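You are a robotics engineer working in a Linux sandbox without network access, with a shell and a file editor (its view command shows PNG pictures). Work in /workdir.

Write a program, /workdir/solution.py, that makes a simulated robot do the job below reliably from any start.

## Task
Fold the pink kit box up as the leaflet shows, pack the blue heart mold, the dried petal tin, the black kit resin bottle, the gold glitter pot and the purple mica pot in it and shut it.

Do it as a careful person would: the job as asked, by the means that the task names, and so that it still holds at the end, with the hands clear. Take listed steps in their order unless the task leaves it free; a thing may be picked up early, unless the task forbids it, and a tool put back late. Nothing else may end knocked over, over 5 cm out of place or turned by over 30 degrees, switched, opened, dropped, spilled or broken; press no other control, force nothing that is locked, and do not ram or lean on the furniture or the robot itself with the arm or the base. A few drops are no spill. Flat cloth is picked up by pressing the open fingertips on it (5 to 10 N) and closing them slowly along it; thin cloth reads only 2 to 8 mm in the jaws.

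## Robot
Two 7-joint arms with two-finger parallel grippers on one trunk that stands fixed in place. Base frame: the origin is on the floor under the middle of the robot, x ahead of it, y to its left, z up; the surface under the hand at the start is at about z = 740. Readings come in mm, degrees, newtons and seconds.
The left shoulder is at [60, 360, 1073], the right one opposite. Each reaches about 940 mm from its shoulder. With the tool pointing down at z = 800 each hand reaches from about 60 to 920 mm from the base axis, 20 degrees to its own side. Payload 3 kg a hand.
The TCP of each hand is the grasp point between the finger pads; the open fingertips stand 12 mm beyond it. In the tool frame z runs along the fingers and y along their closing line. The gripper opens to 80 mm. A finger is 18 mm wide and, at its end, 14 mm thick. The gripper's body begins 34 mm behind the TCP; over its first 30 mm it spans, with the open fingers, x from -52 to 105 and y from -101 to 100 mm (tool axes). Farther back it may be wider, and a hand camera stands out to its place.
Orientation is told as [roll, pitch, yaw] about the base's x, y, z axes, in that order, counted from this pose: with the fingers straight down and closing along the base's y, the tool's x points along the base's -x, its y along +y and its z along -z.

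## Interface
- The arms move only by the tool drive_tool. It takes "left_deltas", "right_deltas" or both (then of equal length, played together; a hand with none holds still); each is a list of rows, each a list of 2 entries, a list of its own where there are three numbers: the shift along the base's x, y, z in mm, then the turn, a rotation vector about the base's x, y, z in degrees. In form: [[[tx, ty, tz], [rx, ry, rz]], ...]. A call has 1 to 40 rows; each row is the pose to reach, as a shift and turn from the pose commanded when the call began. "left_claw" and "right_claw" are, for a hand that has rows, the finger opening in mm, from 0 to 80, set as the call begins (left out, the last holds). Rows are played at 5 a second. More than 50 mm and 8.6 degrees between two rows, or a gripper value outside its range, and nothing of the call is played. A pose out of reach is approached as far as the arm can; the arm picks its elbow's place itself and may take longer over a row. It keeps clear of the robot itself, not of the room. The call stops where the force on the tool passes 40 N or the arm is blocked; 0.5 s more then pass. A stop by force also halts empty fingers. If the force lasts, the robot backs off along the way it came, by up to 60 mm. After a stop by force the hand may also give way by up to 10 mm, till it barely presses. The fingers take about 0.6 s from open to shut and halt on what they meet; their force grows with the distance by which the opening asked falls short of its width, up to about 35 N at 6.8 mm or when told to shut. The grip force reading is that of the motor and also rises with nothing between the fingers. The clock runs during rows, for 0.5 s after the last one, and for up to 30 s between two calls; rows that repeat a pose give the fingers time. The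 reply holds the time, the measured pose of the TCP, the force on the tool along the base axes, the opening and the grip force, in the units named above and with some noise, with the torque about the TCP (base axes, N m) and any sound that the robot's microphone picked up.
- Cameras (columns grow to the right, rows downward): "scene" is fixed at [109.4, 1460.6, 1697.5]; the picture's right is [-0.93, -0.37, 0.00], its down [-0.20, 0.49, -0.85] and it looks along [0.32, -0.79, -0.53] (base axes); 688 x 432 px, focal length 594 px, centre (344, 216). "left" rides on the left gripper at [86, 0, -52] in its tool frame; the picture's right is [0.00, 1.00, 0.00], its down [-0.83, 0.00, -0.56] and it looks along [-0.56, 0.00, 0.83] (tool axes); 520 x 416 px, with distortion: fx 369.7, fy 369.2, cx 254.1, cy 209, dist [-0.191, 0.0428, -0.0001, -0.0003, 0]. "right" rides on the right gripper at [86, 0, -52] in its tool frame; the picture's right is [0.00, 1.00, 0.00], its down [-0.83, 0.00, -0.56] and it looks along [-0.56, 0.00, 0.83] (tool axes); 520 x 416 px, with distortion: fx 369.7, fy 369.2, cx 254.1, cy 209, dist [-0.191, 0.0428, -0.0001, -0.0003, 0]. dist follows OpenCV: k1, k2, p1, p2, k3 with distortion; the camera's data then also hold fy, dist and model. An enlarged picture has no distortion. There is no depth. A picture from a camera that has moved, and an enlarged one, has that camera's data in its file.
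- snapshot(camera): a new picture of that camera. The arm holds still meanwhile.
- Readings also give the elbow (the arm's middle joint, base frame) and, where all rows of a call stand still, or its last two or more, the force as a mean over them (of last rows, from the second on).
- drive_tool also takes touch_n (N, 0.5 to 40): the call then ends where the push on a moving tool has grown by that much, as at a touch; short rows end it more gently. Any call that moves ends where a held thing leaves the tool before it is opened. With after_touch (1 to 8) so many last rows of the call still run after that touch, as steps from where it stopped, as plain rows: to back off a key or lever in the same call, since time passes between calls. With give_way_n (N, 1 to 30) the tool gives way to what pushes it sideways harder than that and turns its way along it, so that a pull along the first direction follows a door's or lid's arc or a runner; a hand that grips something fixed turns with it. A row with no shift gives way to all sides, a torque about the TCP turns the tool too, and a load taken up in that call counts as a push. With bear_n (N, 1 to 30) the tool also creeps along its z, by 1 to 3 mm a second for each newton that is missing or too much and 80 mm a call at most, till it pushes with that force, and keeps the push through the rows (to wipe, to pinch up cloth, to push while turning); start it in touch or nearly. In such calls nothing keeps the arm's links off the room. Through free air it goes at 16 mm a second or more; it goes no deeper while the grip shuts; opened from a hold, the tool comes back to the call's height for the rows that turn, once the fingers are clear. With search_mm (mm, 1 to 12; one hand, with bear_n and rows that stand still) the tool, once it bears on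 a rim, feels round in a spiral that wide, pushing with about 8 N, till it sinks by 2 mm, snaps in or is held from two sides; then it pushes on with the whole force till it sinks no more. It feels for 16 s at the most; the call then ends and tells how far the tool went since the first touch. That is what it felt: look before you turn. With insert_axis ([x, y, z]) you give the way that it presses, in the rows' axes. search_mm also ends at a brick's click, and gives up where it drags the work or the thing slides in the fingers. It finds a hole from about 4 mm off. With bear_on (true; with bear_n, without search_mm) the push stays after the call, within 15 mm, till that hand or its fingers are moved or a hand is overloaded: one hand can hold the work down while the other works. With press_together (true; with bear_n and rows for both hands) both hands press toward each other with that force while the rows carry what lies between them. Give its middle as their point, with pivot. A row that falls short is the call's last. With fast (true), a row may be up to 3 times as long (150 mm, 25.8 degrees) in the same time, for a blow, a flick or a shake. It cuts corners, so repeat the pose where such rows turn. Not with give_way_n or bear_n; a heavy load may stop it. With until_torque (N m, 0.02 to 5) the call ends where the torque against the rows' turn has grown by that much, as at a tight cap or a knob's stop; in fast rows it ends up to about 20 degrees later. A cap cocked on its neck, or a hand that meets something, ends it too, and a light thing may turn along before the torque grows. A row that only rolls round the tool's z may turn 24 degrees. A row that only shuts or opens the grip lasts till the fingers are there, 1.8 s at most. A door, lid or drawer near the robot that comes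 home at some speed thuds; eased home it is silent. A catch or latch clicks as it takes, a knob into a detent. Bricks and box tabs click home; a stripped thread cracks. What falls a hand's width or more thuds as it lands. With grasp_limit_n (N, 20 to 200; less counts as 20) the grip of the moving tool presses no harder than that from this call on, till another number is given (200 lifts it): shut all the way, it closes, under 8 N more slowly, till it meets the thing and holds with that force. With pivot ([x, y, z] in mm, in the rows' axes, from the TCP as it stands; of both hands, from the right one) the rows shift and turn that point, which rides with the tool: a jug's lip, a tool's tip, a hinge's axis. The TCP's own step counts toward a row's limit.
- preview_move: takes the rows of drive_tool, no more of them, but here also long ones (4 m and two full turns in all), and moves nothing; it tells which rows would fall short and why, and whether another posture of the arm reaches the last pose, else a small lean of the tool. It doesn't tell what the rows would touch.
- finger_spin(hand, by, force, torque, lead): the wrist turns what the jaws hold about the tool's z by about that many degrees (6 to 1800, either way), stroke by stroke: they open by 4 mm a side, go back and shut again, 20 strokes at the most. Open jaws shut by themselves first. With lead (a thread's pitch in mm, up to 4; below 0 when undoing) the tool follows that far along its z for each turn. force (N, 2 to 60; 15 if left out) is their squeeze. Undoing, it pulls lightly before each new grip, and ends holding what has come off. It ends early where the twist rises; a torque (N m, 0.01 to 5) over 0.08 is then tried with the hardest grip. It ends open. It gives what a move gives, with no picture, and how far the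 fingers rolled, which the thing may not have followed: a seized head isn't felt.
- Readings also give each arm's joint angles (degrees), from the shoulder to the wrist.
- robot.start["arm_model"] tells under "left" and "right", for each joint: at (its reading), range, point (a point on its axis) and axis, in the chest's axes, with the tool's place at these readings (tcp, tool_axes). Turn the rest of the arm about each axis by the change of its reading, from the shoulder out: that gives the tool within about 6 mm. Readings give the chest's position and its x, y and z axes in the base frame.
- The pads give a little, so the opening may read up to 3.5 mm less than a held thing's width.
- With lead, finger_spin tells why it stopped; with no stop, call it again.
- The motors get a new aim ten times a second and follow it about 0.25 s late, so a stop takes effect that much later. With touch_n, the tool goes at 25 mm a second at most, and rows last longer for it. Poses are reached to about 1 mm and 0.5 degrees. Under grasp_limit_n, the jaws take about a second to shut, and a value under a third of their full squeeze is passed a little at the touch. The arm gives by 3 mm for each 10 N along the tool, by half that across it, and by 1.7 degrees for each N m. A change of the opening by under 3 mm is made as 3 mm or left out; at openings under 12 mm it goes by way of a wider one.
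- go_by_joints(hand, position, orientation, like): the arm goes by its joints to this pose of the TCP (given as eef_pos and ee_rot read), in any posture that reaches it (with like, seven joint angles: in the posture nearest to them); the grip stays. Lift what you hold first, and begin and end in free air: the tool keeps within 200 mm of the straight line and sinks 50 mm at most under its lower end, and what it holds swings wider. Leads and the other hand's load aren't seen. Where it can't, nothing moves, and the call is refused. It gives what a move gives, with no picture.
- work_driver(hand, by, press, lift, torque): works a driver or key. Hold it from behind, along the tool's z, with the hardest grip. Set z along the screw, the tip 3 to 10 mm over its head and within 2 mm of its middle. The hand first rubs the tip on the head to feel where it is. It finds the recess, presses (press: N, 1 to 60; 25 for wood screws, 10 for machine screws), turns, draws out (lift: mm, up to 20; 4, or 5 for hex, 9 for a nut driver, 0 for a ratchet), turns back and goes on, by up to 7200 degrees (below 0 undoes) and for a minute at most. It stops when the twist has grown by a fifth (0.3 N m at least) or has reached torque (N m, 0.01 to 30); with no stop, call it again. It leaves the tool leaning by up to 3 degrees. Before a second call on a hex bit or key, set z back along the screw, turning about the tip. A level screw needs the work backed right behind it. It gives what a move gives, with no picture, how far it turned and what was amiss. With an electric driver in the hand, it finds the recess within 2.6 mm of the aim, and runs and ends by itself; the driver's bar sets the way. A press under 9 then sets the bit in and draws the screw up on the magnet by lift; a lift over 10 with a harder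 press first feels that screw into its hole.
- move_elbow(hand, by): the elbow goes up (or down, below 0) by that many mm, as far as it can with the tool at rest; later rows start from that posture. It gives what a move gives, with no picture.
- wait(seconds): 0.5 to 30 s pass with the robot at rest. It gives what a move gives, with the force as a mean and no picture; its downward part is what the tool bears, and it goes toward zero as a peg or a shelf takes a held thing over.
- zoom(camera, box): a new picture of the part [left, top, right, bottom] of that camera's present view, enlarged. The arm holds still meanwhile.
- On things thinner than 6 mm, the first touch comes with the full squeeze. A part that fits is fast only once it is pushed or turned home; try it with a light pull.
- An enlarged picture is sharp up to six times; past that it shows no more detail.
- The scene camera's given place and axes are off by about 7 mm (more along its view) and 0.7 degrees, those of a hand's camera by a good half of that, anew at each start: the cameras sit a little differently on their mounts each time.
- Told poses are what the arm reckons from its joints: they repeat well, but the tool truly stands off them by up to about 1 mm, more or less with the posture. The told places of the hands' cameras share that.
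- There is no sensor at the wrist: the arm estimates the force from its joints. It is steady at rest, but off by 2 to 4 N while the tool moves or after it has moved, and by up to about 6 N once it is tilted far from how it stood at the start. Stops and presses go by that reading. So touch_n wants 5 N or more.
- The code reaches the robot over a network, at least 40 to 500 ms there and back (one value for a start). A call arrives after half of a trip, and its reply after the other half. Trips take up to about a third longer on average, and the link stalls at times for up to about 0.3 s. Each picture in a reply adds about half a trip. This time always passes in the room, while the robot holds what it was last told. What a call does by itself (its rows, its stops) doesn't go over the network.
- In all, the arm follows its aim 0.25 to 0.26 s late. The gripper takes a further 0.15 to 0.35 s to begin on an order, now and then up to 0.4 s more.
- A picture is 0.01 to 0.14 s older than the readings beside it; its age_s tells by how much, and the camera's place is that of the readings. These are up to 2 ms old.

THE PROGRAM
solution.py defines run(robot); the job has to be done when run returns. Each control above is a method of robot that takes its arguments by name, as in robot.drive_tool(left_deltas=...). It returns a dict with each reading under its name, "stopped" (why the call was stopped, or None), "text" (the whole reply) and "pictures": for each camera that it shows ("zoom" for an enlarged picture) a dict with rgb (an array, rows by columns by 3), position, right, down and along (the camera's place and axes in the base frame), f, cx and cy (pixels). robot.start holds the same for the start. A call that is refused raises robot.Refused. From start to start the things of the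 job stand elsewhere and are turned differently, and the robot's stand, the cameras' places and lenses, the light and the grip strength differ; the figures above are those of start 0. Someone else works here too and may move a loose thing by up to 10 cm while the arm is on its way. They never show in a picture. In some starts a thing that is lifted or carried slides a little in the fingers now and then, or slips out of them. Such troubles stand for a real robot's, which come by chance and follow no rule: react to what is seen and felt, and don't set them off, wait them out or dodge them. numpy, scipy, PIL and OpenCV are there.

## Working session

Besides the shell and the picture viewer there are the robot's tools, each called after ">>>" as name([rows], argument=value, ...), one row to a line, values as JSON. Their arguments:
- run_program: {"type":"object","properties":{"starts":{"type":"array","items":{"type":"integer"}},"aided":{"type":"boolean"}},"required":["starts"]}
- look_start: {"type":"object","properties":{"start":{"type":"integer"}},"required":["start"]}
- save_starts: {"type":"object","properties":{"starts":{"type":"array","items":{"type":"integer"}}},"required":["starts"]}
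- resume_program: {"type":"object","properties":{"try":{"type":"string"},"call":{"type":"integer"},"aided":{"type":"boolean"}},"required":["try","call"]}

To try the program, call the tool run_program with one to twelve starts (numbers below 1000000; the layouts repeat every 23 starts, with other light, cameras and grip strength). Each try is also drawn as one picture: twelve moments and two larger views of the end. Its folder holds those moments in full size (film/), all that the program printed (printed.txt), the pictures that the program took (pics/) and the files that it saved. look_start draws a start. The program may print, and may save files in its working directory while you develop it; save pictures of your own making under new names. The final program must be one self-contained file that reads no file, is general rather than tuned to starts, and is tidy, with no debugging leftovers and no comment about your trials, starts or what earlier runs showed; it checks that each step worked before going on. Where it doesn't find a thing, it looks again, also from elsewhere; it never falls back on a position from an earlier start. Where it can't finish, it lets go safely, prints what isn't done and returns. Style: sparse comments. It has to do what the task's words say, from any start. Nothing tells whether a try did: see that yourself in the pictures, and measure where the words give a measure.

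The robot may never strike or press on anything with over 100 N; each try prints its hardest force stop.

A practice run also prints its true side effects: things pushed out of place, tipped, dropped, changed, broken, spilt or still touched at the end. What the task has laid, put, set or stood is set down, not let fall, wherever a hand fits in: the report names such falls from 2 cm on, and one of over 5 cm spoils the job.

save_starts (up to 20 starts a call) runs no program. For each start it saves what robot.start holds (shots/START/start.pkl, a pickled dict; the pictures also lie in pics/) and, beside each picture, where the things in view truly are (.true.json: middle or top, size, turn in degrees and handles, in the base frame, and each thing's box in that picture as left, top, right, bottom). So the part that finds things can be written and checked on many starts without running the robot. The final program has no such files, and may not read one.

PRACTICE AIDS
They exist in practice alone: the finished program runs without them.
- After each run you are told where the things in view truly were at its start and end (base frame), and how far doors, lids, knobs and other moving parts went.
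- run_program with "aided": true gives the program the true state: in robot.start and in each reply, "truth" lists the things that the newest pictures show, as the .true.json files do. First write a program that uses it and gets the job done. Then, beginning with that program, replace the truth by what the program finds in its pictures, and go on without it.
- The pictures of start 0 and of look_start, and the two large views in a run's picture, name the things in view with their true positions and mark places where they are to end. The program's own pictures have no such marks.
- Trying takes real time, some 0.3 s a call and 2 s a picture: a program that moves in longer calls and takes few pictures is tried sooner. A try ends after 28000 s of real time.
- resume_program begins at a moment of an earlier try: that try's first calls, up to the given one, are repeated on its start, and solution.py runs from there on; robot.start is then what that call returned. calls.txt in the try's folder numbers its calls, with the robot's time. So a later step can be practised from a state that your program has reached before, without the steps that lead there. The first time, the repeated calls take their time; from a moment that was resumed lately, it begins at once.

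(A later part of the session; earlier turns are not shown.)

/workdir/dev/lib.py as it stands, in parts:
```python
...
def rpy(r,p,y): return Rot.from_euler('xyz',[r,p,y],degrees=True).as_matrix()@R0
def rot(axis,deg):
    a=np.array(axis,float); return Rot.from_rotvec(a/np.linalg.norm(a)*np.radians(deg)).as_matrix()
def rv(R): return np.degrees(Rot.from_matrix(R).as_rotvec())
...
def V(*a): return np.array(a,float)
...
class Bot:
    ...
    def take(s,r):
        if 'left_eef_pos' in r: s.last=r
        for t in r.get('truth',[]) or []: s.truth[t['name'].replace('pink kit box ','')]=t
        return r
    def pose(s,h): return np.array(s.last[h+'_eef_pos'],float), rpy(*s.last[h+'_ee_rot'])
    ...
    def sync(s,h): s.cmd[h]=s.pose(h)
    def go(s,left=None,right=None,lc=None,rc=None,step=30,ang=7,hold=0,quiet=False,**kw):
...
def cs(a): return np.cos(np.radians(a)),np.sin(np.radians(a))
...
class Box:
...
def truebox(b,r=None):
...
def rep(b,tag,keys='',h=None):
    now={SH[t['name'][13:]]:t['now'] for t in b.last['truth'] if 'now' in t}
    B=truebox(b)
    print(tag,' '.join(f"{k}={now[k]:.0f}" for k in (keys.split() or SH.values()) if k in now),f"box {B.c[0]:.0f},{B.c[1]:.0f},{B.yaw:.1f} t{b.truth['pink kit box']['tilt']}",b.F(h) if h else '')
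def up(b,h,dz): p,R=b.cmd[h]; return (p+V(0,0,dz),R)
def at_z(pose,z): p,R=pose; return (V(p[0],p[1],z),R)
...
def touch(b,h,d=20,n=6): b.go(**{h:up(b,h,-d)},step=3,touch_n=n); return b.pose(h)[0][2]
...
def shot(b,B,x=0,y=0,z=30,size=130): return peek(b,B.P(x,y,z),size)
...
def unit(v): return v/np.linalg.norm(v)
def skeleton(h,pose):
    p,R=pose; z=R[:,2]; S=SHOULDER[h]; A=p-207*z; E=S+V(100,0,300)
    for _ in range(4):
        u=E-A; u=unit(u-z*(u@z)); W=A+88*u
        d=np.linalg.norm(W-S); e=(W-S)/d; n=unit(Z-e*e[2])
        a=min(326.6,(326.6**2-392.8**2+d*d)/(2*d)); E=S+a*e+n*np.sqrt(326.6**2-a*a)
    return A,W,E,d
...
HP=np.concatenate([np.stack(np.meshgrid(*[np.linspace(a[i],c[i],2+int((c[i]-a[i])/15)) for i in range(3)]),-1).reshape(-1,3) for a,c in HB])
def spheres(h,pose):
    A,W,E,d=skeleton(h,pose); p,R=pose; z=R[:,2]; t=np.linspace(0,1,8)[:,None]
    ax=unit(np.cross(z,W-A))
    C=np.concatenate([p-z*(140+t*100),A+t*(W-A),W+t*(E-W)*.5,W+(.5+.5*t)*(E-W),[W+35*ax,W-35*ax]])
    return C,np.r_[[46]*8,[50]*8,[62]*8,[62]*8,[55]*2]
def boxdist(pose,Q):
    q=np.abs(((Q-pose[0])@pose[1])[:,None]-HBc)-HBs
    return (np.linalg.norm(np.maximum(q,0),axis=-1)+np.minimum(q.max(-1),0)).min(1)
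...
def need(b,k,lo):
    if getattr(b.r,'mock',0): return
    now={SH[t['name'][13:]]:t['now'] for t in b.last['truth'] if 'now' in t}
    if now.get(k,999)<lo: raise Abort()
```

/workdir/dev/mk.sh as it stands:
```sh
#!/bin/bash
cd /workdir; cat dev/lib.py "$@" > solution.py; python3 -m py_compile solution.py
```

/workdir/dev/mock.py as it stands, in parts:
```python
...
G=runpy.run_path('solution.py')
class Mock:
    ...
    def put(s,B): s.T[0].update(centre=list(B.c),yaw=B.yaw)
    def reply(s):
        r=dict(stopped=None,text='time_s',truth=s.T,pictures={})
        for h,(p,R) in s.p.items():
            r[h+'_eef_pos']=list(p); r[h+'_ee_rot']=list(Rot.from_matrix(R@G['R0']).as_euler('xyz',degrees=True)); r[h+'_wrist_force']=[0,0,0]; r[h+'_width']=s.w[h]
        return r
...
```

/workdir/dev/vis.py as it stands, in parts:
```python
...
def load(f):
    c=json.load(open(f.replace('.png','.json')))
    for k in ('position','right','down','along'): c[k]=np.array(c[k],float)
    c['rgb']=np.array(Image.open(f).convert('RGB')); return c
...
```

View /workdir/start0/pics/000_scene.png

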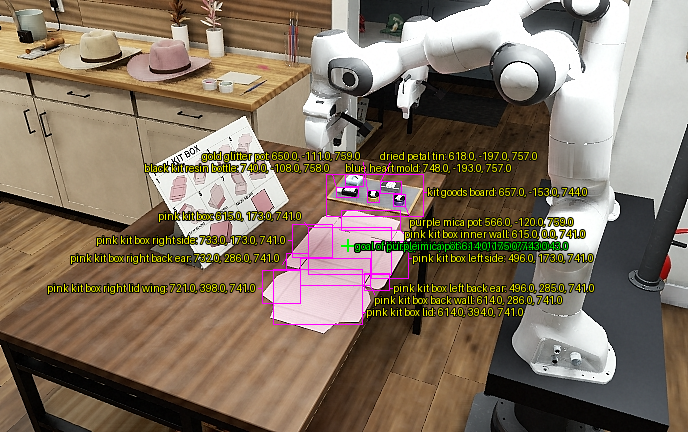

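```bash
cd /workdir; ls runs pics shots/0 shots/0/pics; python3 - <<'E'
import json
for t in json.load(open('shots/0/pics/000_scene.true.json'))['things']: print(t)
E
```

```text
pics:
a.png
b.png
m_scene0.png
m_scene1.png

runs:
002_start1
003_start0
004_start0
005_start0
006_start0
007_start0
008_start0
009_start0
010_start0
011_start0
012_start1
013_start1
014_start1

shots/0:
pics
start.pkl

shots/0/pics:
000_left.json
000_left.png
000_left.true.json
000_right.json
000_right.png
000_right.true.json
000_scene.json
000_scene.png
000_scene.true.json
{'name': 'pink kit box', 'centre': [615.0, 173.0, 741.0], 'size': [183.0, 173.0, 3.0], 'yaw': 0.0, 'tilt': 0, 'foot_top_z': [740.0, 743.0], 'box': [308, 227, 391, 274]}
{'name': 'blue heart mold', 'centre': [748.0, -193.0, 757.0], 'size': [48.0, 48.0, 18.0], 'yaw': -93.0, 'tilt': 0, 'foot_top_z': [748.0, 766.0], 'box': [345, 174, 363, 186]}
{'name': 'pink kit box inside', 'top': [614.0, 175.0, 743.0], 'size': [156.0, 136.0], 'yaw': 0.0}
{'name': 'dried petal tin', 'centre': [618.0, -197.0, 757.0], 'size': [40.0, 62.0, 18.0], 'yaw': -85.0, 'tilt': 0, 'foot_top_z': [748.0, 766.0], 'box': [380, 181, 401, 193]}
{'name': 'black kit resin bottle', 'centre': [740.0, -108.0, 758.0], 'size': [30.0, 72.0, 20.0], 'yaw': -84.0, 'tilt': 0, 'foot_top_z': [748.0, 768.0], 'box': [336, 187, 358, 197]}
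{'name': 'gold glitter pot', 'centre': [650.0, -111.0, 759.0], 'size': [40.0, 40.0, 22.0], 'yaw': -78.0, 'tilt': 0, 'foot_top_z': [748.0, 770.0], 'box': [367, 190, 379, 202]}
{'name': 'purple mica pot', 'centre': [566.0, -120.0, 759.0], 'size': [40.0, 40.0, 22.0], 'yaw': -96.0, 'tilt': 0, 'foot_top_z': [748.0, 770.0], 'box': [393, 194, 405, 206]}
{'name': 'kit goods board', 'centre': [657.0, -153.0, 744.0], 'size': [180.0, 280.0, 8.0], 'yaw': -88.0, 'tilt': 0, 'foot_top_z': [740.0, 748.0], 'box': [326, 174, 423, 216]}
{'name': 'pink kit box back wall', 'centre': [614.0, 286.0, 741.0], 'moves': 'turns', 'axis': [1.0, 0.0, 0.0], 'pivot': [614.0, 260.0, 741.0], 'now': -0.0, 'shut_open': [90.0, 0.0], 'box': [300, 258, 370, 285]}
{'name': 'pink kit box right back ear', 'centre': [732.0, 286.0, 741.0], 'handles': [[728.0, 309.0, 741.0]], 'moves': 'turns', 'axis': [1.0, 0.0, 0.0], 'pivot': [733.0, 257.0, 741.0], 'now': 0.0, 'shut_open': [90.0, 0.0], 'box': [286, 253, 308, 269]}
{'name': 'pink kit box right side', 'centre': [733.0, 173.0, 741.0], 'moves': 'turns', 'axis': [0.0, -1.0, 0.0], 'pivot': [706.0, 173.0, 741.0], 'now': 0.0, 'shut_open': [90.0, 0.0], 'box': [292, 224, 332, 257]}
{'name': 'pink kit box lid', 'centre': [614.0, 394.0, 741.0], 'moves': 'turns', 'axis': [1.0, 0.0, 0.0], 'pivot': [614.0, 313.0, 741.0], 'now': 0.0, 'shut_open': [90.0, 0.0], 'box': [273, 269, 362, 324]}
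{'name': 'pink kit box left back ear', 'centre': [496.0, 285.0, 741.0], 'handles': [[507.0, 308.0, 741.0]], 'moves': 'turns', 'axis': [1.0, 0.0, 0.0], 'pivot': [495.0, 256.0, 741.0], 'now': 0.0, 'shut_open': [90.0, 0.0], 'box': [364, 273, 389, 290]}
{'name': 'pink kit box left side', 'centre': [496.0, 173.0, 741.0], 'moves': 'turns', 'axis': [0.0, 1.0, 0.0], 'pivot': [523.0, 173.0, 741.0], 'now': -0.0, 'shut_open': [90.0, 0.0], 'box': [371, 241, 408, 278]}
{'name': 'pink kit box right lid wing', 'centre': [721.0, 398.0, 741.0], 'handles': [[738.0, 410.0, 741.0]], 'moves': 'turns', 'axis': [0.0, -1.0, 0.0], 'pivot': [701.0, 395.0, 741.0], 'now': 0.0, 'shut_open': [90.0, 0.0], 'box': [262, 270, 300, 303]}
{'name': 'pink kit box inner wall', 'centre': [615.0, 0.0, 741.0], 'handles': [[615.0, -18.0, 741.0]], 'moves': 'turns', 'axis': [-1.0, 0.0, 0.0], 'pivot': [615.0, 27.0, 741.0], 'now': -0.0, 'shut_open': [90.0, 0.0], 'box': [341, 210, 400, 230]}
```

```bash
cd /workdir; cat > dev/steps.py <<'E'
OWN={'left':1,'right':-1}; OTHER={'left':'right','right':'left'}
def claw(h,w): return {h[0]+'c':w}
def shifted(pose,d): return (pose[0]+d,pose[1])
def come(b,B,z=850,**to):
    """to: hand=(pose,opening)"""
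    w={};c={}
    for h,(t,o) in to.items():
        out=B.R@V(0,25*OWN[h],0); c.update(claw(h,o))
        w[h]=[at_z(b.cmd[h],max(z,b.cmd[h][0][2])),at_z(shifted(t,out),max(z,t[0][2])),at_z(t,t[0][2]+25),t]
    return b.go(step=45,ang=8,hold=1,**w,**c)
def leave(b,B,*hs,z=850,out=25):
    b.go(**{h:at_z(shifted(b.cmd[h],B.R@V(0,out*OWN[h],0)),z) for h in hs},hold=1,quiet=True)
    for h in hs: b.sync(h)
def press(b,h,n=24):
    touch(b,h)
    return b.go(**{h:b.cmd[h]},hold=5,bear_n=n,bear_on=True,insert_axis=[0,0,-1])
def side(b,s):
    B=truebox(b)
    w='right' if s<0 else 'left'; o=OTHER[w]; k=OWN[w]; y=58*k
    H=lambda x,z: B.H(s*x,y,z,-90*k,0,15*k)
    come(b,B,**{o:(B.H(0,-72*k,10),60),w:(H(115,13),0)})
    press(b,o)
    z0=touch(b,w)-H(115,3)[0][2]
    B=truebox(b)
    at=lambda a,r,dz=0: H(91.5+13.3+r*cs(a)[0],r*cs(a)[1]+dz+z0)
    b.go(**{w:[up(b,w,8),at(0,60,11),at(0,60,4)]},step=15,hold=1)
    b.go(**{w:[at(0,59,1.5),at(0,57,-0.5),at(0,49,-0.5)]+[at(a,48.5) for a in (10,20,30,45)]+[at(60,48),at(75,46,-1),at(90,44,-2)]},step=3,hold=1)
    rep(b,f'z0 {z0:.1f} 90','LS RS',w)
    need(b,'LS' if s<0 else 'RS',60)
    b.go(**{w:[at(a,42) for a in (100,110,120,130,138)]},step=4,hold=2)
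    rep(b,'over','LS RS LF RF LB RB',w)
    b.go(**{w:[at(a,44) for a in (120,100,80,60)]},step=10)
    rep(b,'rest','LS RS LF RF LB RB',w)
def slide(b,G):
    B=truebox(b)
    H=lambda B,x,z: B.H(x,-58,z,90,0,-15)
    b.go(right=[shifted(b.cmd['right'],B.R@V(-10,0,45)),H(B,-100,80)],rc=50)
    b.go(right=H(B,-100,30),step=15)
    b.go(right=H(B,-91.5,30),rc=0,step=2,hold=3)
    print(b.last['right_width'])
    leave(b,B,'left',out=70)
    b.go(right=H(G,-91.5,30),left=at_z(G.H(0,150,0),860),step=8,ang=2,hold=1)
    if getattr(b.r,'mock',0): b.r.put(G); b.take(b.r.reply())
    rep(b,'slid','LS','right')
    b.go(rc=40,hold=3); leave(b,G,'right')
def ear(b,B,w,s):
    k=OWN[w]
    H=lambda x,y,z=28,o=80: B.H(s*(x+o/2),k*y,z,-90*k,0,10*k)   # x: pad of the inner finger
    come(b,B,**{w:(H(140,120),80)})
    b.go(**{w:[H(95,122),H(72,115),H(58,100),H(54,80),H(58,62),H(66,48)]},step=8,hold=1)
    rep(b,'ear mid','LS RS LF RF LB RB',w)
    b.go(**{w:H(76,45,28,22)},**claw(w,22),step=6,hold=3)
    rep(b,'ear end','LS RS LF RF LB RB',w)
    shot(b,B,s*80,k*70,size=100)
    b.go(**{w:[H(56,42,28,60),H(50,40,75,60)]},**claw(w,60),step=10,hold=2)
    rep(b,'ear rest','LS RS LF RF LB RB',w)
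def ears(b):
    for w in ('left','right'):
        B=truebox(b); o=OTHER[w]; k=OWN[w]
        if w=='right':
            come(b,B,**{o:(B.H(0,-72*k,10,90*k,0,-15*k),30)}); press(b,o,15)
        for s in (1,-1): ear(b,B,w,s)
        leave(b,B,w,o)
E
cat > dev/e1.py <<'E'
def main(b):
    side(b,-1)
    slide(b,Box((595,215),-8))
    side(b,1)
    B=truebox(b); leave(b,B,'left','right')
    come(b,B,right=(B.H(0,-72,10,90,0,-15),30)); press(b,'right',15)
    ears(b)
    shot(b,truebox(b),size=170)
E
dev/mk.sh dev/steps.py dev/e1.py; python3 dev/mock.py 0 1 5 19
```

```text
0
   ?? clearance 92 row 0/10 reach 715 ['come:174', 'ear:213', 'ears:226']
1
   ?? clearance 6 row 3/4 reach 612 ['slide:201', 'main:230', 'run:159']
   ?? clearance 92 row 0/10 reach 715 ['come:174', 'ear:213', 'ears:226']
5
   ?? clearance 92 row 0/10 reach 715 ['come:174', 'ear:213', 'ears:226']
19
   ?? clearance 92 row 0/10 reach 715 ['come:174', 'ear:213', 'ears:226']
```

>>> run_program(starts=[1], aided=true)

```text
start 1: the program crashed; ended at 30 s after 13 calls; force stops 0; side effects: none; picture: runs/015_start1/film.png
truly, at the start (base frame, mm): pink kit box middle [666.0, 219.0, 741.0], turned -22.0 degrees; blue heart mold middle [776.0, -189.0, 757.0], turned -96.0 degrees; pink kit box inside top [667.0, 221.0, 743.0], turned -22.0 degrees; dried petal tin middle [646.0, -187.0, 757.0], turned -88.0 degrees; black kit resin bottle middle [772.0, -104.0, 758.0], turned -87.0 degrees; gold glitter pot middle [682.0, -102.0, 759.0], turned -81.0 degrees; purple mica pot middle [597.0, -107.0, 759.0], turned -99.0 degrees; kit goods board middle [687.0, -145.0, 744.0], turned -91.0 degrees; pink kit box front wall middle [623.0, 114.0, 741.0], turned to -0.0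 degrees (shut 90.0, open 0.0); pink kit box left side middle [557.0, 264.0, 741.0], turned to 0.0 degrees (shut 90.0, open 0.0); pink kit box wall top middle [612.0, 87.0, 741.0], turned to -0.0 degrees (shut 90.0, open 0.0); pink kit box left front ear middle [514.0, 160.0, 741.0], turned to -0.0 degrees (shut 90.0, open 0.0); pink kit box right side middle [776.0, 174.0, 741.0], turned to 0.0 degrees (shut 90.0, open 0.0); pink kit box inner wall middle [601.0, 59.0, 741.0], turned to -0.0 degrees (shut 90.0, open 0.0); pink kit box back wall middle [709.0, 324.0, 741.0], turned to -0.0 degrees (shut 90.0, open 0.0); pink kit box right front ear middle [733.0, 70.0, 741.0], turned to -0.0 degrees (shut 90.0, open 0.0)
truly, at the end (base frame, mm): pink kit box middle [670.0, 219.0, 742.0], turned -22.0 degrees; blue heart mold middle [776.0, -189.0, 757.0], turned -96.0 degrees; pink kit box inside top [671.0, 220.0, 743.0], turned -22.0 degrees; black kit resin bottle middle [772.0, -104.0, 758.0], turned -87.0 degrees; gold glitter pot middle [682.0, -102.0, 759.0], turned -81.0 degrees; purple mica pot middle [597.0, -107.0, 759.0], turned -99.0 degrees; pink kit box left front ear middle [519.0, 158.0, 743.0], turned to -0.0 degrees (shut 90.0, open 0.0); pink kit box left back ear middle [602.0, 367.0, 743.0], turned to 0.1 degrees (shut 90.0, open 0.0); pink kit box left side middle [561.0, 262.0, 743.0], turned to 3.7 degrees (shut 90.0, open 0.0); pink kit box front wall middle [629.0, 113.0, 742.0], turned to -0.0 degrees (shut 90.0, open 0.0); pink kit box wall top middle [618.0, 86.0, 742.0], turned to -0.0 degrees (shut 90.0, open 0.0); pink kit box back wall middle [712.0, 324.0, 742.0], turned to -0.0 degrees (shut 90.0, open 0.0); pink kit box inner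 wall middle [607.0, 58.0, 742.0], turned to -0.0 degrees (shut 90.0, open 0.0); pink kit box left lid wing middle [653.0, 467.0, 742.0], turned to 0.0 degrees (shut 90.0, open 0.0); pink kit box lid middle [752.0, 425.0, 741.0], turned to 0.0 degrees (shut 90.0, open 0.0); pink kit box right back ear middle [822.0, 280.0, 742.0], turned to 0.1 degrees (shut 90.0, open 0.0)
truly, parts that move: pink kit box front wall turns from 90 (shut) to 0 (open) degrees: -0 at the start, -0 to -0 on the way, -0 at the end; pink kit box left side turns from 90 (shut) to 0 (open) degrees: 0 at the start, 0 to 3.7 on the way, 3.7 at the end; pink kit box wall top turns from 90 (shut) to 0 (open) degrees: -0 at the start, -0 to -0 on the way, -0 at the end; pink kit box left front ear turns from 90 (shut) to 0 (open) degrees: -0 at the start, -0 to -0 on the way, -0 at the end; pink kit box right side turns from 90 (shut) to 0 (open) degrees: 0 at the start, 0 to 0.1 on the way, 0.1 at the end; pink kit box inner wall turns from 90 (shut) to 0 (open) degrees: -0 at the start, -0 to -0 on the way, -0 at the end; pink kit box back wall turns from 90 (shut) to 0 (open) degrees: -0 at the start, -0 to 0.1 on the way, -0 at the end; pink kit box right front ear turns from 90 (shut) to 0 (open) degrees: -0 at the start, -0 to -0 on the way, -0 at the end
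   !! right hand out of reach, approached as far as the arm can: row 19 (row 19: the arm would meet the other arm; short by 5.0 mm and 0.0 degrees)
   !! off ['right'] [array([-35.6,  15.4, -14. ])]
z0 3.5 90 LS=4 RS=0 box 671,218,-21.7 t0 [-0.5  1.  -0.9]
   !! right hand out of reach, approached as far as the arm can: row 2 (row 2: the arm would meet the other arm; short by 7.0 mm and 0.0 degrees)
   !! off ['right'] [array([-63.3,  26.9,   0.3])]
over LS=4 RS=0 LF=-0 LB=0 RB=0 box 671,218,-21.7 t0 [-0.9  1.2 -0.6]
   !! right hand out of reach, approached as far as the arm can: row 1 (row 1: the arm would meet the other arm; short by 9.0 mm and 0.0 degrees)
   !! off ['right'] [array([-14.1,   6.7,  -9.7])]
rest LS=4 RS=0 LF=-0 LB=0 RB=0 box 671,218,-21.7 t0 [-0.8  1.2 -0.4]
   ?? clearance 5 row 3/4 reach 614 ['slide:201', 'main:230', 'run:159']
   !! right hand out of reach, approached as far as the arm can: row 1 (row 1: the arm would meet the other arm; short by 23.0 mm and 0.0 degrees)
   !! off ['right'] [array([-42.6,  17.7, -48.3])]
   !! right hand out of reach, approached as far as the arm can: row 1 (row 1: the arm would meet the other arm; short by 11.0 mm and 0.0 degrees)
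   !! off ['right'] [array([-42.6,  17.7,   1.7])]
   !! right hand out of reach, approached as far as the arm can: row 2 (row 2: the arm would meet the other arm; short by 3.0 mm and 0.0 degrees)
   !! off ['right'] [array([-50.3,  21.8,   2.1])]
0.0
Traceback (most recent call last):
  File "solution.py", line 159, in run
    try: main(b)
         ~~~~^^^
  File "solution.py", line 230, in main
    slide(b,Box((595,215),-8))
    ~~~~~^^^^^^^^^^^^^^^^^^^^^
  File "solution.py", line 207, in slide
    if getattr(b.r,'mock',0): b.r.put(G); b.take(b.r.reply())
                              ~~~~~~~^^^
TypeError: Robot.__getattr__.<locals>.call() takes 0 positional arguments but 1 was given
```

View /workdir/runs/015_start1/film.png

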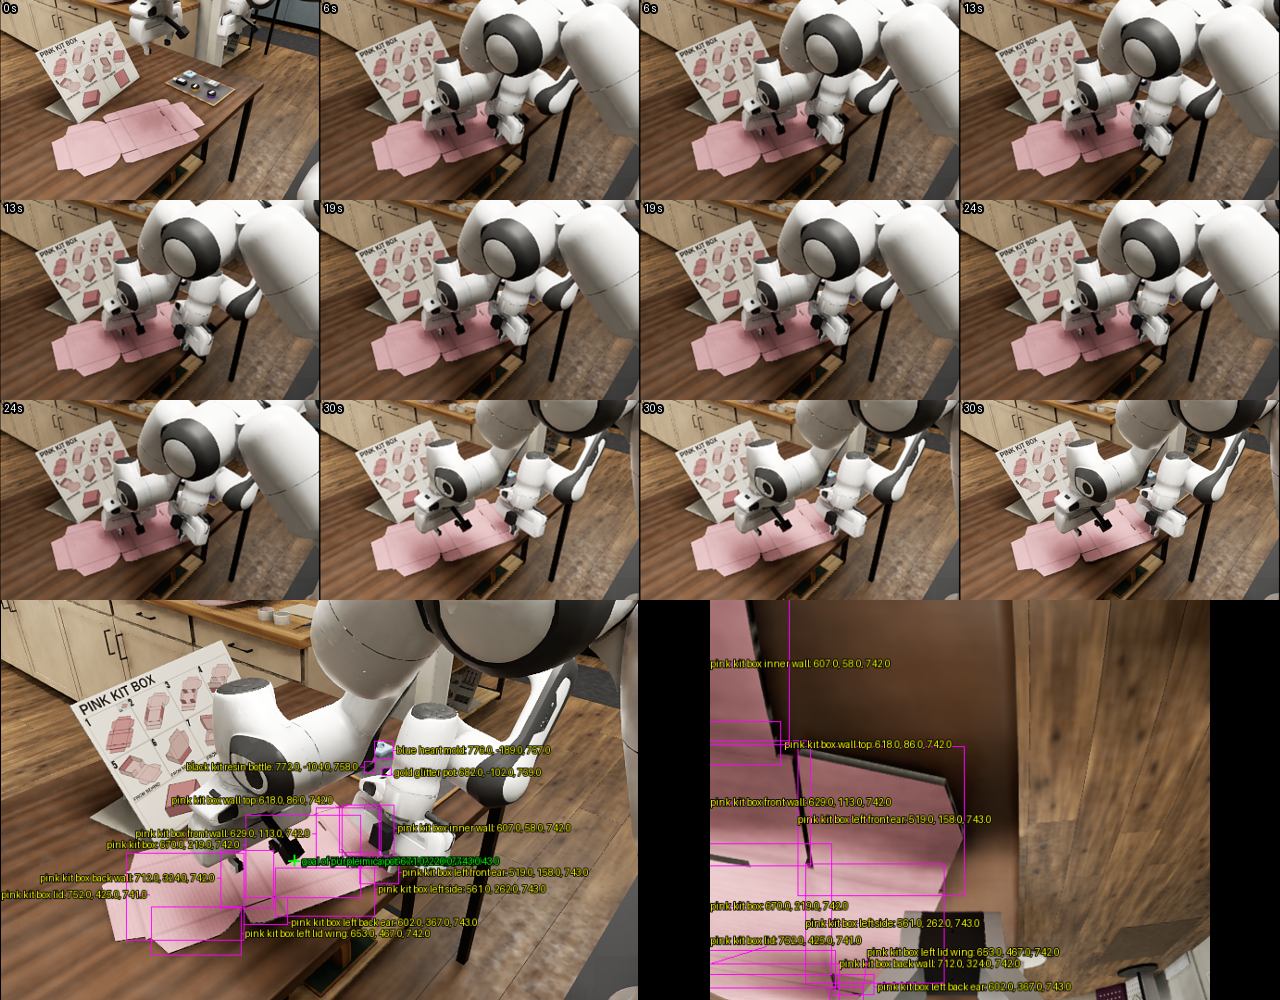

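```bash
cd /workdir; cat runs/015_start1/calls.txt | cut -c1-300; ls runs/015_start1 runs/015_start1/film; grep -h "meet\|blocked" runs/*/printed.txt | head
```

```text
1 4.3 s drive_tool
2 6.4 s drive_tool
3 8.4 s drive_tool
4 10.2 s drive_tool
5 13.0 s drive_tool
6 17.7 s drive_tool
7 18.9 s drive_tool
8 19.9 s drive_tool
9 21.4 s drive_tool
10 22.4 s drive_tool
11 24.1 s drive_tool
12 25.9 s drive_tool
13 29.7 s drive_tool
runs/015_start1:
calls.txt
film
film.png
pics
printed.txt
solution.py

runs/015_start1/film:
00_0s.png
01_6s.png
02_6s.png
03_13s.png
04_13s.png
05_19s.png
06_19s.png
07_24s.png
08_24s.png
09_30s.png
10_30s.png
11_30s.png
   !! right hand out of reach, approached as far as the arm can: row 19 (row 19: the arm would meet the other arm; short by 5.0 mm and 0.0 degrees)
   !! right hand out of reach, approached as far as the arm can: row 2 (row 2: the arm would meet the other arm; short by 7.0 mm and 0.0 degrees)
   !! right hand out of reach, approached as far as the arm can: row 1 (row 1: the arm would meet the other arm; short by 9.0 mm and 0.0 degrees)
   !! right hand out of reach, approached as far as the arm can: row 1 (row 1: the arm would meet the other arm; short by 23.0 mm and 0.0 degrees)
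   !! right hand out of reach, approached as far as the arm can: row 1 (row 1: the arm would meet the other arm; short by 11.0 mm and 0.0 degrees)
   !! right hand out of reach, approached as far as the arm can: row 2 (row 2: the arm would meet the other arm; short by 3.0 mm and 0.0 degrees)
```

```bash
cd /workdir; sed -i "s/getattr(b.r,'mock',0):/getattr(b.r,'mock',0)==1:/" dev/lib.py dev/steps.py; cat > dev/p1.py <<'E'
import json,re
def main(b):
    rng=np.random.default_rng(0); out=[]
    b.go(right=(V(500,-200,950),rpy(0,0,0)))
    for ly,lean in ((0,0),(-90,0),(-180,0),(-90,20)):
        L=(V(600,200,900),rot(X,-lean)@rpy(0,0,ly))
        b.go(left=L,hold=2,step=45,ang=8)
        for i in range(60):
            R=rot(X,rng.uniform(0,30)*(i%3>0))@rot(Y,rng.uniform(-25,25)*(i%3>1))@rpy(0,0,rng.choice([0,90,180,90]))
            q=V(600+rng.uniform(-170,130),-120,900+rng.uniform(-40,60))
            e=V(q[0],230,q[2])
            p0,Rc=b.cmd['right']
            mid=rpy(0,0,80)
            rows=[[[0,0,0],list(rv(mid@Rc.T))]]+[[list(p-p0),list(rv(R@Rc.T))] for p in (q,e)]
            t=b.r.preview_move(right_deltas=[[list(map(float,a)),list(map(float,c))] for a,c in rows])['text']
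            if i<2: print(t)
            out.append(dict(L=[L[0].tolist(),L[1].tolist()],R=R.tolist(),q=q.tolist(),e=e.tolist(),t=t,j=list(b.last['left_joint angles']),el=list(b.last['left_elbow'])))
    json.dump(out,open('probe.json','w'))
E
dev/mk.sh dev/p1.py
```

```text
(no output)
```

>>> run_program(starts=[0], aided=true)

```text
start 0: the program ran to its end; ended at 25 s after 245 calls; force stops 0; side effects: none; picture: runs/016_start0/film.png
truly, at the start (base frame, mm): pink kit box middle [615.0, 173.0, 741.0], turned 0.0 degrees; blue heart mold middle [748.0, -193.0, 757.0], turned -93.0 degrees; pink kit box inside top [614.0, 175.0, 743.0], turned 0.0 degrees; dried petal tin middle [618.0, -197.0, 757.0], turned -85.0 degrees; black kit resin bottle middle [740.0, -108.0, 758.0], turned -84.0 degrees; gold glitter pot middle [650.0, -111.0, 759.0], turned -78.0 degrees; purple mica pot middle [566.0, -120.0, 759.0], turned -96.0 degrees; kit goods board middle [657.0, -153.0, 744.0], turned -88.0 degrees; pink kit box back wall middle [614.0, 286.0, 741.0], turned to -0.0 degrees (shut 90.0, open 0.0); pink kit box right back ear middle [732.0, 286.0, 741.0], turned to 0.0 degrees (shut 90.0, open 0.0); pink kit box right side middle [733.0, 173.0, 741.0], turned to 0.0 degrees (shut 90.0, open 0.0); pink kit box lid middle [614.0, 394.0, 741.0], turned to 0.0 degrees (shut 90.0, open 0.0); pink kit box left back ear middle [496.0, 285.0, 741.0], turned to 0.0 degrees (shut 90.0, open 0.0); pink kit box left side middle [496.0, 173.0, 741.0], turned to -0.0 degrees (shut 90.0, open 0.0); pink kit box right lid wing middle [721.0, 398.0, 741.0], turned to 0.0 degrees (shut 90.0, open 0.0); pink kit box inner wall middle [615.0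, 0.0, 741.0], turned to -0.0 degrees (shut 90.0, open 0.0)
truly, at the end (base frame, mm): pink kit box middle [615.0, 173.0, 741.0], turned 0.0 degrees; blue heart mold middle [748.0, -193.0, 757.0], turned -93.0 degrees; pink kit box inside top [614.0, 175.0, 743.0], turned 0.0 degrees; dried petal tin middle [618.0, -197.0, 757.0], turned -85.0 degrees; black kit resin bottle middle [740.0, -108.0, 758.0], turned -84.0 degrees; gold glitter pot middle [650.0, -111.0, 759.0], turned -78.0 degrees; purple mica pot middle [566.0, -120.0, 759.0], turned -96.0 degrees; pink kit box back wall middle [614.0, 286.0, 741.0], turned to -0.0 degrees (shut 90.0, open 0.0); pink kit box left side middle [496.0, 173.0, 741.0], turned to -0.0 degrees (shut 90.0, open 0.0); pink kit box left back ear middle [496.0, 285.0, 741.0], turned to 0.0 degrees (shut 90.0, open 0.0); pink kit box right side middle [733.0, 173.0, 741.0], turned to 0.0 degrees (shut 90.0, open 0.0); pink kit box front wall middle [615.0, 60.0, 741.0], turned to -0.0 degrees (shut 90.0, open 0.0); pink kit box right back ear middle [732.0, 286.0, 741.0], turned to 0.0 degrees (shut 90.0, open 0.0); pink kit box wall top middle [615.0, 30.0, 741.0], turned to -0.0 degrees (shut 90.0, open 0.0); pink kit box left front ear middle [497.0, 60.0, 741.0], turned to -0.0 degrees (shut 90.0, open 0.0); pink kit box right front ear middle [733.0, 61.0, 741.0], turned to -0.0 degrees (shut 90.0, open 0.0)
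truly, parts that move: pink kit box back wall turns from 90 (shut) to 0 (open) degrees: -0 at the start, -0 to -0 on the way, -0 at the end; pink kit box right back ear turns from 90 (shut) to 0 (open) degrees: 0 at the start, 0 to 0 on the way, 0 at the end; pink kit box right side turns from 90 (shut) to 0 (open) degrees: 0 at the start, 0 to 0 on the way, 0 at the end; pink kit box lid turns from 90 (shut) to 0 (open) degrees: 0 at the start, 0 to 0 on the way, 0 at the end; pink kit box left back ear turns from 90 (shut) to 0 (open) degrees: 0 at the start, 0 to 0 on the way, 0 at the end; pink kit box left side turns from 90 (shut) to 0 (open) degrees: -0 at the start, -0 to -0 on the way, -0 at the end; pink kit box right lid wing turns from 90 (shut) to 0 (open) degrees: 0 at the start, 0 to 0 on the way, 0 at the end; pink kit box inner wall turns from 90 (shut) to 0 (open) degrees: -0 at the start, -0 to -0 on the way, -0 at the end
right hand would fall short: row 3 (row 3: the arm would meet the other arm; short by 163.0 mm and 0.0 degrees; no clear posture reaches the last pose from here; it does with the tool turned by [0.0, -30.0, 0.0] degrees about the base axes)
right hand would fall short: row 3 (row 3: the arm would meet the other arm; short by 100.0 mm and 0.0 degrees; no clear posture reaches the last pose from here)
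right hand would fall short: row 3 (row 3: the arm would meet the other arm; short by 175.0 mm and 0.0 degrees; no clear posture reaches the last pose from here)
right hand would fall short: row 3 (row 3: the arm would meet the other arm; short by 127.0 mm and 0.0 degrees; no clear posture reaches the last pose from here)
right hand would fall short: row 3 (row 3: the arm would meet the other arm; short by 138.0 mm and 0.0 degrees; no clear posture reaches the last pose from here)
right hand would fall short: row 3 (row 3: the arm would meet the other arm; short by 144.0 mm and 0.0 degrees; no clear posture reaches the last pose from here)
right hand would fall short: row 3 (row 3: the arm would meet the other arm; short by 97.0 mm and 0.0 degrees; no clear posture reaches the last pose from here; it does with the tool turned by [0.0, -15.0, 0.0] degrees about the base axes)
right hand would fall short: row 3 (row 3: the arm would meet the other arm; short by 88.0 mm and 0.0 degrees; no clear posture reaches the last pose from here)
```

```bash
cd /workdir; cat > t5.py <<'E'
import json,re,runpy,numpy as np
G=runpy.run_path('dev/lib.py'); globals().update(G)
D=json.load(open('runs/016_start0/probe.json'))
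rows=[]
for d in D:
    m=re.search(r'short: row 3 \(row 3: the arm would meet the other arm; short by ([\d.]+) mm and ([\d.]+)',d['t'])
    if not m: print(d['t'][:150]); continue
    L=(np.array(d['L'][0]),np.array(d['L'][1])); R=np.array(d['R']); p=np.array(d['e'])-V(0,float(m[1]),0); r=(p,R)
    Cl,rl=spheres('left',L); Cr,rr=spheres('right',r)
    ss=(np.linalg.norm(Cl[:,None]-Cr,axis=-1)-rl[:,None]-rr); i,j=np.unravel_index(ss.argmin(),ss.shape)
    a=(boxdist(L,Cr)-rr).min(); c=(boxdist(r,Cl)-rl).min(); hh=min(boxdist(L,r[0]+HP@r[1].T).min(),boxdist(r,L[0]+HP@L[1].T).min())
    rows.append((ss.min(),i,j,a,c,hh,min(ss.min(),a,c,hh)))
A=np.array(rows); print(len(A)); print(np.percentile(A[:,-1],[0,5,25,50,75,95,100]))
print(A[np.argsort(A[:,-1])][::5].round())
E
python3 t5.py
```

```text
right hand would fall short: row 2, 3 (row 2: joint 7 at its end (1 is at the shoulder); short by 33.0 mm and 38.0 degrees; no clear posture reaches t
right hand would fall short: row 3 (row 3: the arm is stretched; short by 125.0 mm and 0.0 degrees; no clear posture reaches the last pose from here)
right hand would fall short: row 2, 3 (row 2: joint 2, 7 at its end (1 is at the shoulder); short by 15.0 mm and 38.0 degrees; no clear posture reache
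right hand would fall short: row 3 (row 3: the arm is stretched; short by 132.0 mm and 0.0 degrees; no clear posture reaches the last pose from here)
right hand would fall short: row 2, 3 (row 2: joint 2, 7 at its end (1 is at the shoulder); short by 16.0 mm and 38.0 degrees; no clear posture reache
right hand would fall short: row 2, 3 (row 2: joint 7 at its end (1 is at the shoulder); short by 31.0 mm and 35.0 degrees; no clear posture reaches t
right hand would fall short: row 2, 3 (row 2: joint 7 at its end (1 is at the shoulder); short by 15.0 mm and 34.0 degrees; no clear posture reaches t
right hand would fall short: row 3 (row 3: the arm is stretched; short by 63.0 mm and 0.0 degrees; no clear posture reaches the last pose from here)
right hand would fall short: row 3 (row 3: the arm is stretched; short by 110.0 mm and 0.0 degrees; no clear posture reaches the last pose from here)
every row is in reach
right hand would fall short: row 3 (row 3: the arm is stretched; short by 85.0 mm and 0.0 degrees; no clear posture reaches the last pose from here)
right hand would fall short: row 2, 3 (row 2: joint 2, 7 at its end (1 is at the shoulder); short by 16.0 mm and 39.0 degrees; no clear posture reache
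right hand would fall short: row 3 (row 3: joint 1 at its end (1 is at the shoulder); short by 88.0 mm and 0.0 degrees; no clear posture reaches the l
right hand would fall short: row 2, 3 (row 2: joint 7 at its end (1 is at the shoulder); short by 15.0 mm and 34.0 degrees; no clear posture reaches t
right hand would fall short: row 2, 3 (row 2: joint 2, 7 at its end (1 is at the shoulder); short by 13.0 mm and 32.0 degrees; no clear posture reache
right hand would fall short: row 2, 3 (row 2: joint 7 at its end (1 is at the shoulder); short by 14.0 mm and 36.0 degrees; no clear posture reaches t
right hand would fall short: row 3 (row 3: the arm is stretched; short by 175.0 mm and 0.0 degrees; no clear posture reaches the last pose from here)
right hand would fall short: row 3 (row 3: the arm is stretched; short by 142.0 mm and 0.0 degrees; no clear posture reaches the last pose from here)
right hand would fall short: row 3 (row 3: the arm is stretched; short by 100.0 mm and 0.0 degrees; no clear posture reaches the last pose from here)
right hand would fall short: row 3 (row 3: the arm is stretched; short by 88.0 mm and 0.0 degrees; no clear posture reaches the last pose from here)
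right hand would fall short: row 2, 3 (row 2: joint 2, 7 at its end (1 is at the shoulder); short by 18.0 mm and 39.0 degrees; no clear posture reache
right hand would fall short: row 3 (row 3: the arm is stretched; short by 145.0 mm and 0.0 degrees; no clear posture reaches the last pose from here)
right hand would fall short: row 3 (row 3: the arm is stretched; short by 47.0 mm and 0.0 degrees; no clear posture reaches the last pose from here)
right hand would fall short: row 3 (row 3: the arm is stretched; short by 141.0 mm and 0.0 degrees; no clear posture reaches the last pose from here)
right hand would fall short: row 2, 3 (row 2: joint 7 at its end (1 is at the shoulder); short by 13.0 mm and 35.0 degrees; no clear posture reaches t
every row is in reach
right hand would fall short: row 2, 3 (row 2: joint 7 at its end (1 is at the shoulder); short by 23.0 mm and 35.0 degrees; no clear posture reaches t
every row is in reach
right hand would fall short: row 2, 3 (row 2: joint 2, 7 at its end (1 is at the shoulder); short by 17.0 mm and 38.0 degrees; no clear posture reache
right hand would fall short: row 2, 3 (row 2: joint 7 at its end (1 is at the shoulder); short by 19.0 mm and 38.0 degrees; no clear posture reaches t
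210
[-42.3 -24.2 -20.  -10.    9.9  31.2  40.4]
[[ 20.   0.   0.   9. -42. -24. -42.]
 [ 25.   0.   0. -24. -28. -19. -28.]
 [ 20.   8.   8. -17. -24. -17. -24.]
 [ 43.   0.  32.  -8.  44. -24. -24.]
 [ 37.   0.   0. -23. -24. -23. -24.]
 [ 39.   0.   0. -23. -16. -23. -23.]
 [ 29.  33.   8.  38.  -9. -23. -23.]
 [  3.   8.   2.  -1.   1. -22. -22.]
 [ -1.   8.   2.  -4.   1. -22. -22.]
 [ 15.  33.   0.  13.  24. -21. -21.]
 [ 50.   8.   2.  25.  -2. -20. -20.]
 [ 30.   8.  32.  24.  -3. -20. -20.]
 [ 38.  33.   2.  37.  -1. -18. -18.]
 [ 15.  33.   8. -15.  36. -18. -18.]
 [ 36.  33.  32.  38. -10. -16. -16.]
 [ 26.  33.   8.  31.  19. -15. -15.]
 [ 43.  33.   2.  70.  -4. -15. -15.]
 [ 39.   0.   1. -14.  10.  -8. -14.]
 [ 48.  33.   0.  89. -13.  -4. -13.]
 [ 68.  33.  32.  48.  41. -11. -11.]
 [ 55.  33.  32.  50.  28. -11. -11.]
 [ 54.   2.   0.  62. -10.  -7. -10.]
 [ 58.  33.   0.  46.  -5.  -8.  -8.]
 [ 34.   8.  32.  -6.  25.  -8.  -8.]
 [ 23.   0.   0.  16.  20.  -6.  -6.]
 [ 28.  33.   8.  37.  21.  -4.  -4.]
 [ 16.   1.   0.  29.   1.  -2.  -2.]
 [ 27.  33.   8.  11.  68.  -1.  -1.]
 [ 38.   8.  32.  31.  14.   1.   1.]
 [ 38.  33.   1.  77.  44.   5.   5.]
 [ 31.  33.   8.  49.  48.   8.   8.]
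 [ 26.  33.   8.  64.  45.   9.   9.]
 [ 31.  33.   8.  30.  60.  11.  11.]
 [ 29.  33.   0.  77.  38.  14.  14.]
 [ 25.   8.  32.  26.  24.  17.  17.]
 [ 28.  33.   8.  47.  49.  19.  19.]
 [ 21.  33.   8.  51.  53.  25.  21.]
 [ 68.  33.   0. 122.  23.  44.  23.]
 [ 33.  33.   1.  79.  27.  40.  27.]
 [ 30.  33.   0.  77.  38.  36.  30.]
 [ 32.  33.   1.  89.  41.  61.  32.]
 [ 34.  33.   0.  89.  32.  37.  32.]]
```

```bash
cd /workdir; cat > t6.py <<'E'
import json,re,runpy,numpy as np
from scipy.optimize import least_squares
G=runpy.run_path('dev/lib.py'); globals().update(G)
D=json.load(open('runs/016_start0/probe.json'))
S=[]
for d in D:
    m=re.search(r'short: row 3 \(row 3: the arm would meet the other arm; short by ([\d.]+) mm and ([\d.]+)',d['t'])
    if not m: continue
    L=(np.array(d['L'][0]),np.array(d['L'][1])); R=np.array(d['R']); p=np.array(d['e'])-V(0,float(m[1]),0); S.append((L,(p,R)))
def basis(h,pose):
    A,W,E,d=skeleton(h,pose); p,R=pose; z=R[:,2]; u=unit(W-A); ax=np.cross(z,u); return p,R,A,W,E,u,ax
BB=[(basis('left',l),basis('right',r)) for l,r in S]
P={k:[np.array([x[i][j] for x in BB]) for j in range(7)] for i,k in enumerate('lr')}
def sph(k,q):
    p,R,A,W,E,u,ax=P[k]; z=R[:,:,2]; y=R[:,:,1]; f=(E-W)/392.8
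    C=[];r=[]
    for t in np.linspace(0,1,5):
        C.append(p-z*(q[0]+t*(q[1]-q[0]))); r.append(q[2])
        C.append(W+ax*(q[3]+t*(q[4]-q[3]))); r.append(q[5])
        C.append(p-z*q[6]+y*q[7]*(2*t-1)); r.append(q[8])
        C.append(W+f*(20+t*200)+ax*q[9]); r.append(q[10])
        C.append(A+u*88*t); r.append(q[11])
    return np.stack(C,1),np.array(r)
def res(q,full=False):
    a,ra=sph('l',q); c,rc=sph('r',q)
    d=np.linalg.norm(a[:,:,None]-c[:,None],axis=-1)-ra[:,None]-rc
    return d if full else d.min((1,2))
best=None
rng=np.random.default_rng(0)
for it in range(30):
    q0=np.array([120,240,58,-40,30,68,75,65,35,0,60,60.])+rng.normal(0,8,12)
    s=least_squares(res,q0,loss='soft_l1',f_scale=3)
    if best is None or s.cost<best.cost: best=s
print(best.x,np.percentile(best.fun,[0,5,25,50,75,95,100]))
d=res(best.x,True); import collections
print(collections.Counter(tuple(int(v)%5 for v in np.unravel_index(x.argmin(),x.shape)) for x in d))
E
python3 t6.py
```

```text
[182.5 250.7  54.4 -62.9  44.2  54.5 103.   97.6  10.7  52.6  61.9  27.5] [-22.4 -15.   -5.7   0.3   4.7  12.4  25. ]
Counter({(1, 0): 79, (1, 3): 56, (0, 2): 25, (1, 2): 13, (2, 2): 12, (1, 1): 9, (0, 3): 7, (2, 0): 3, (2, 1): 3, (0, 0): 2, (2, 3): 1})
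```

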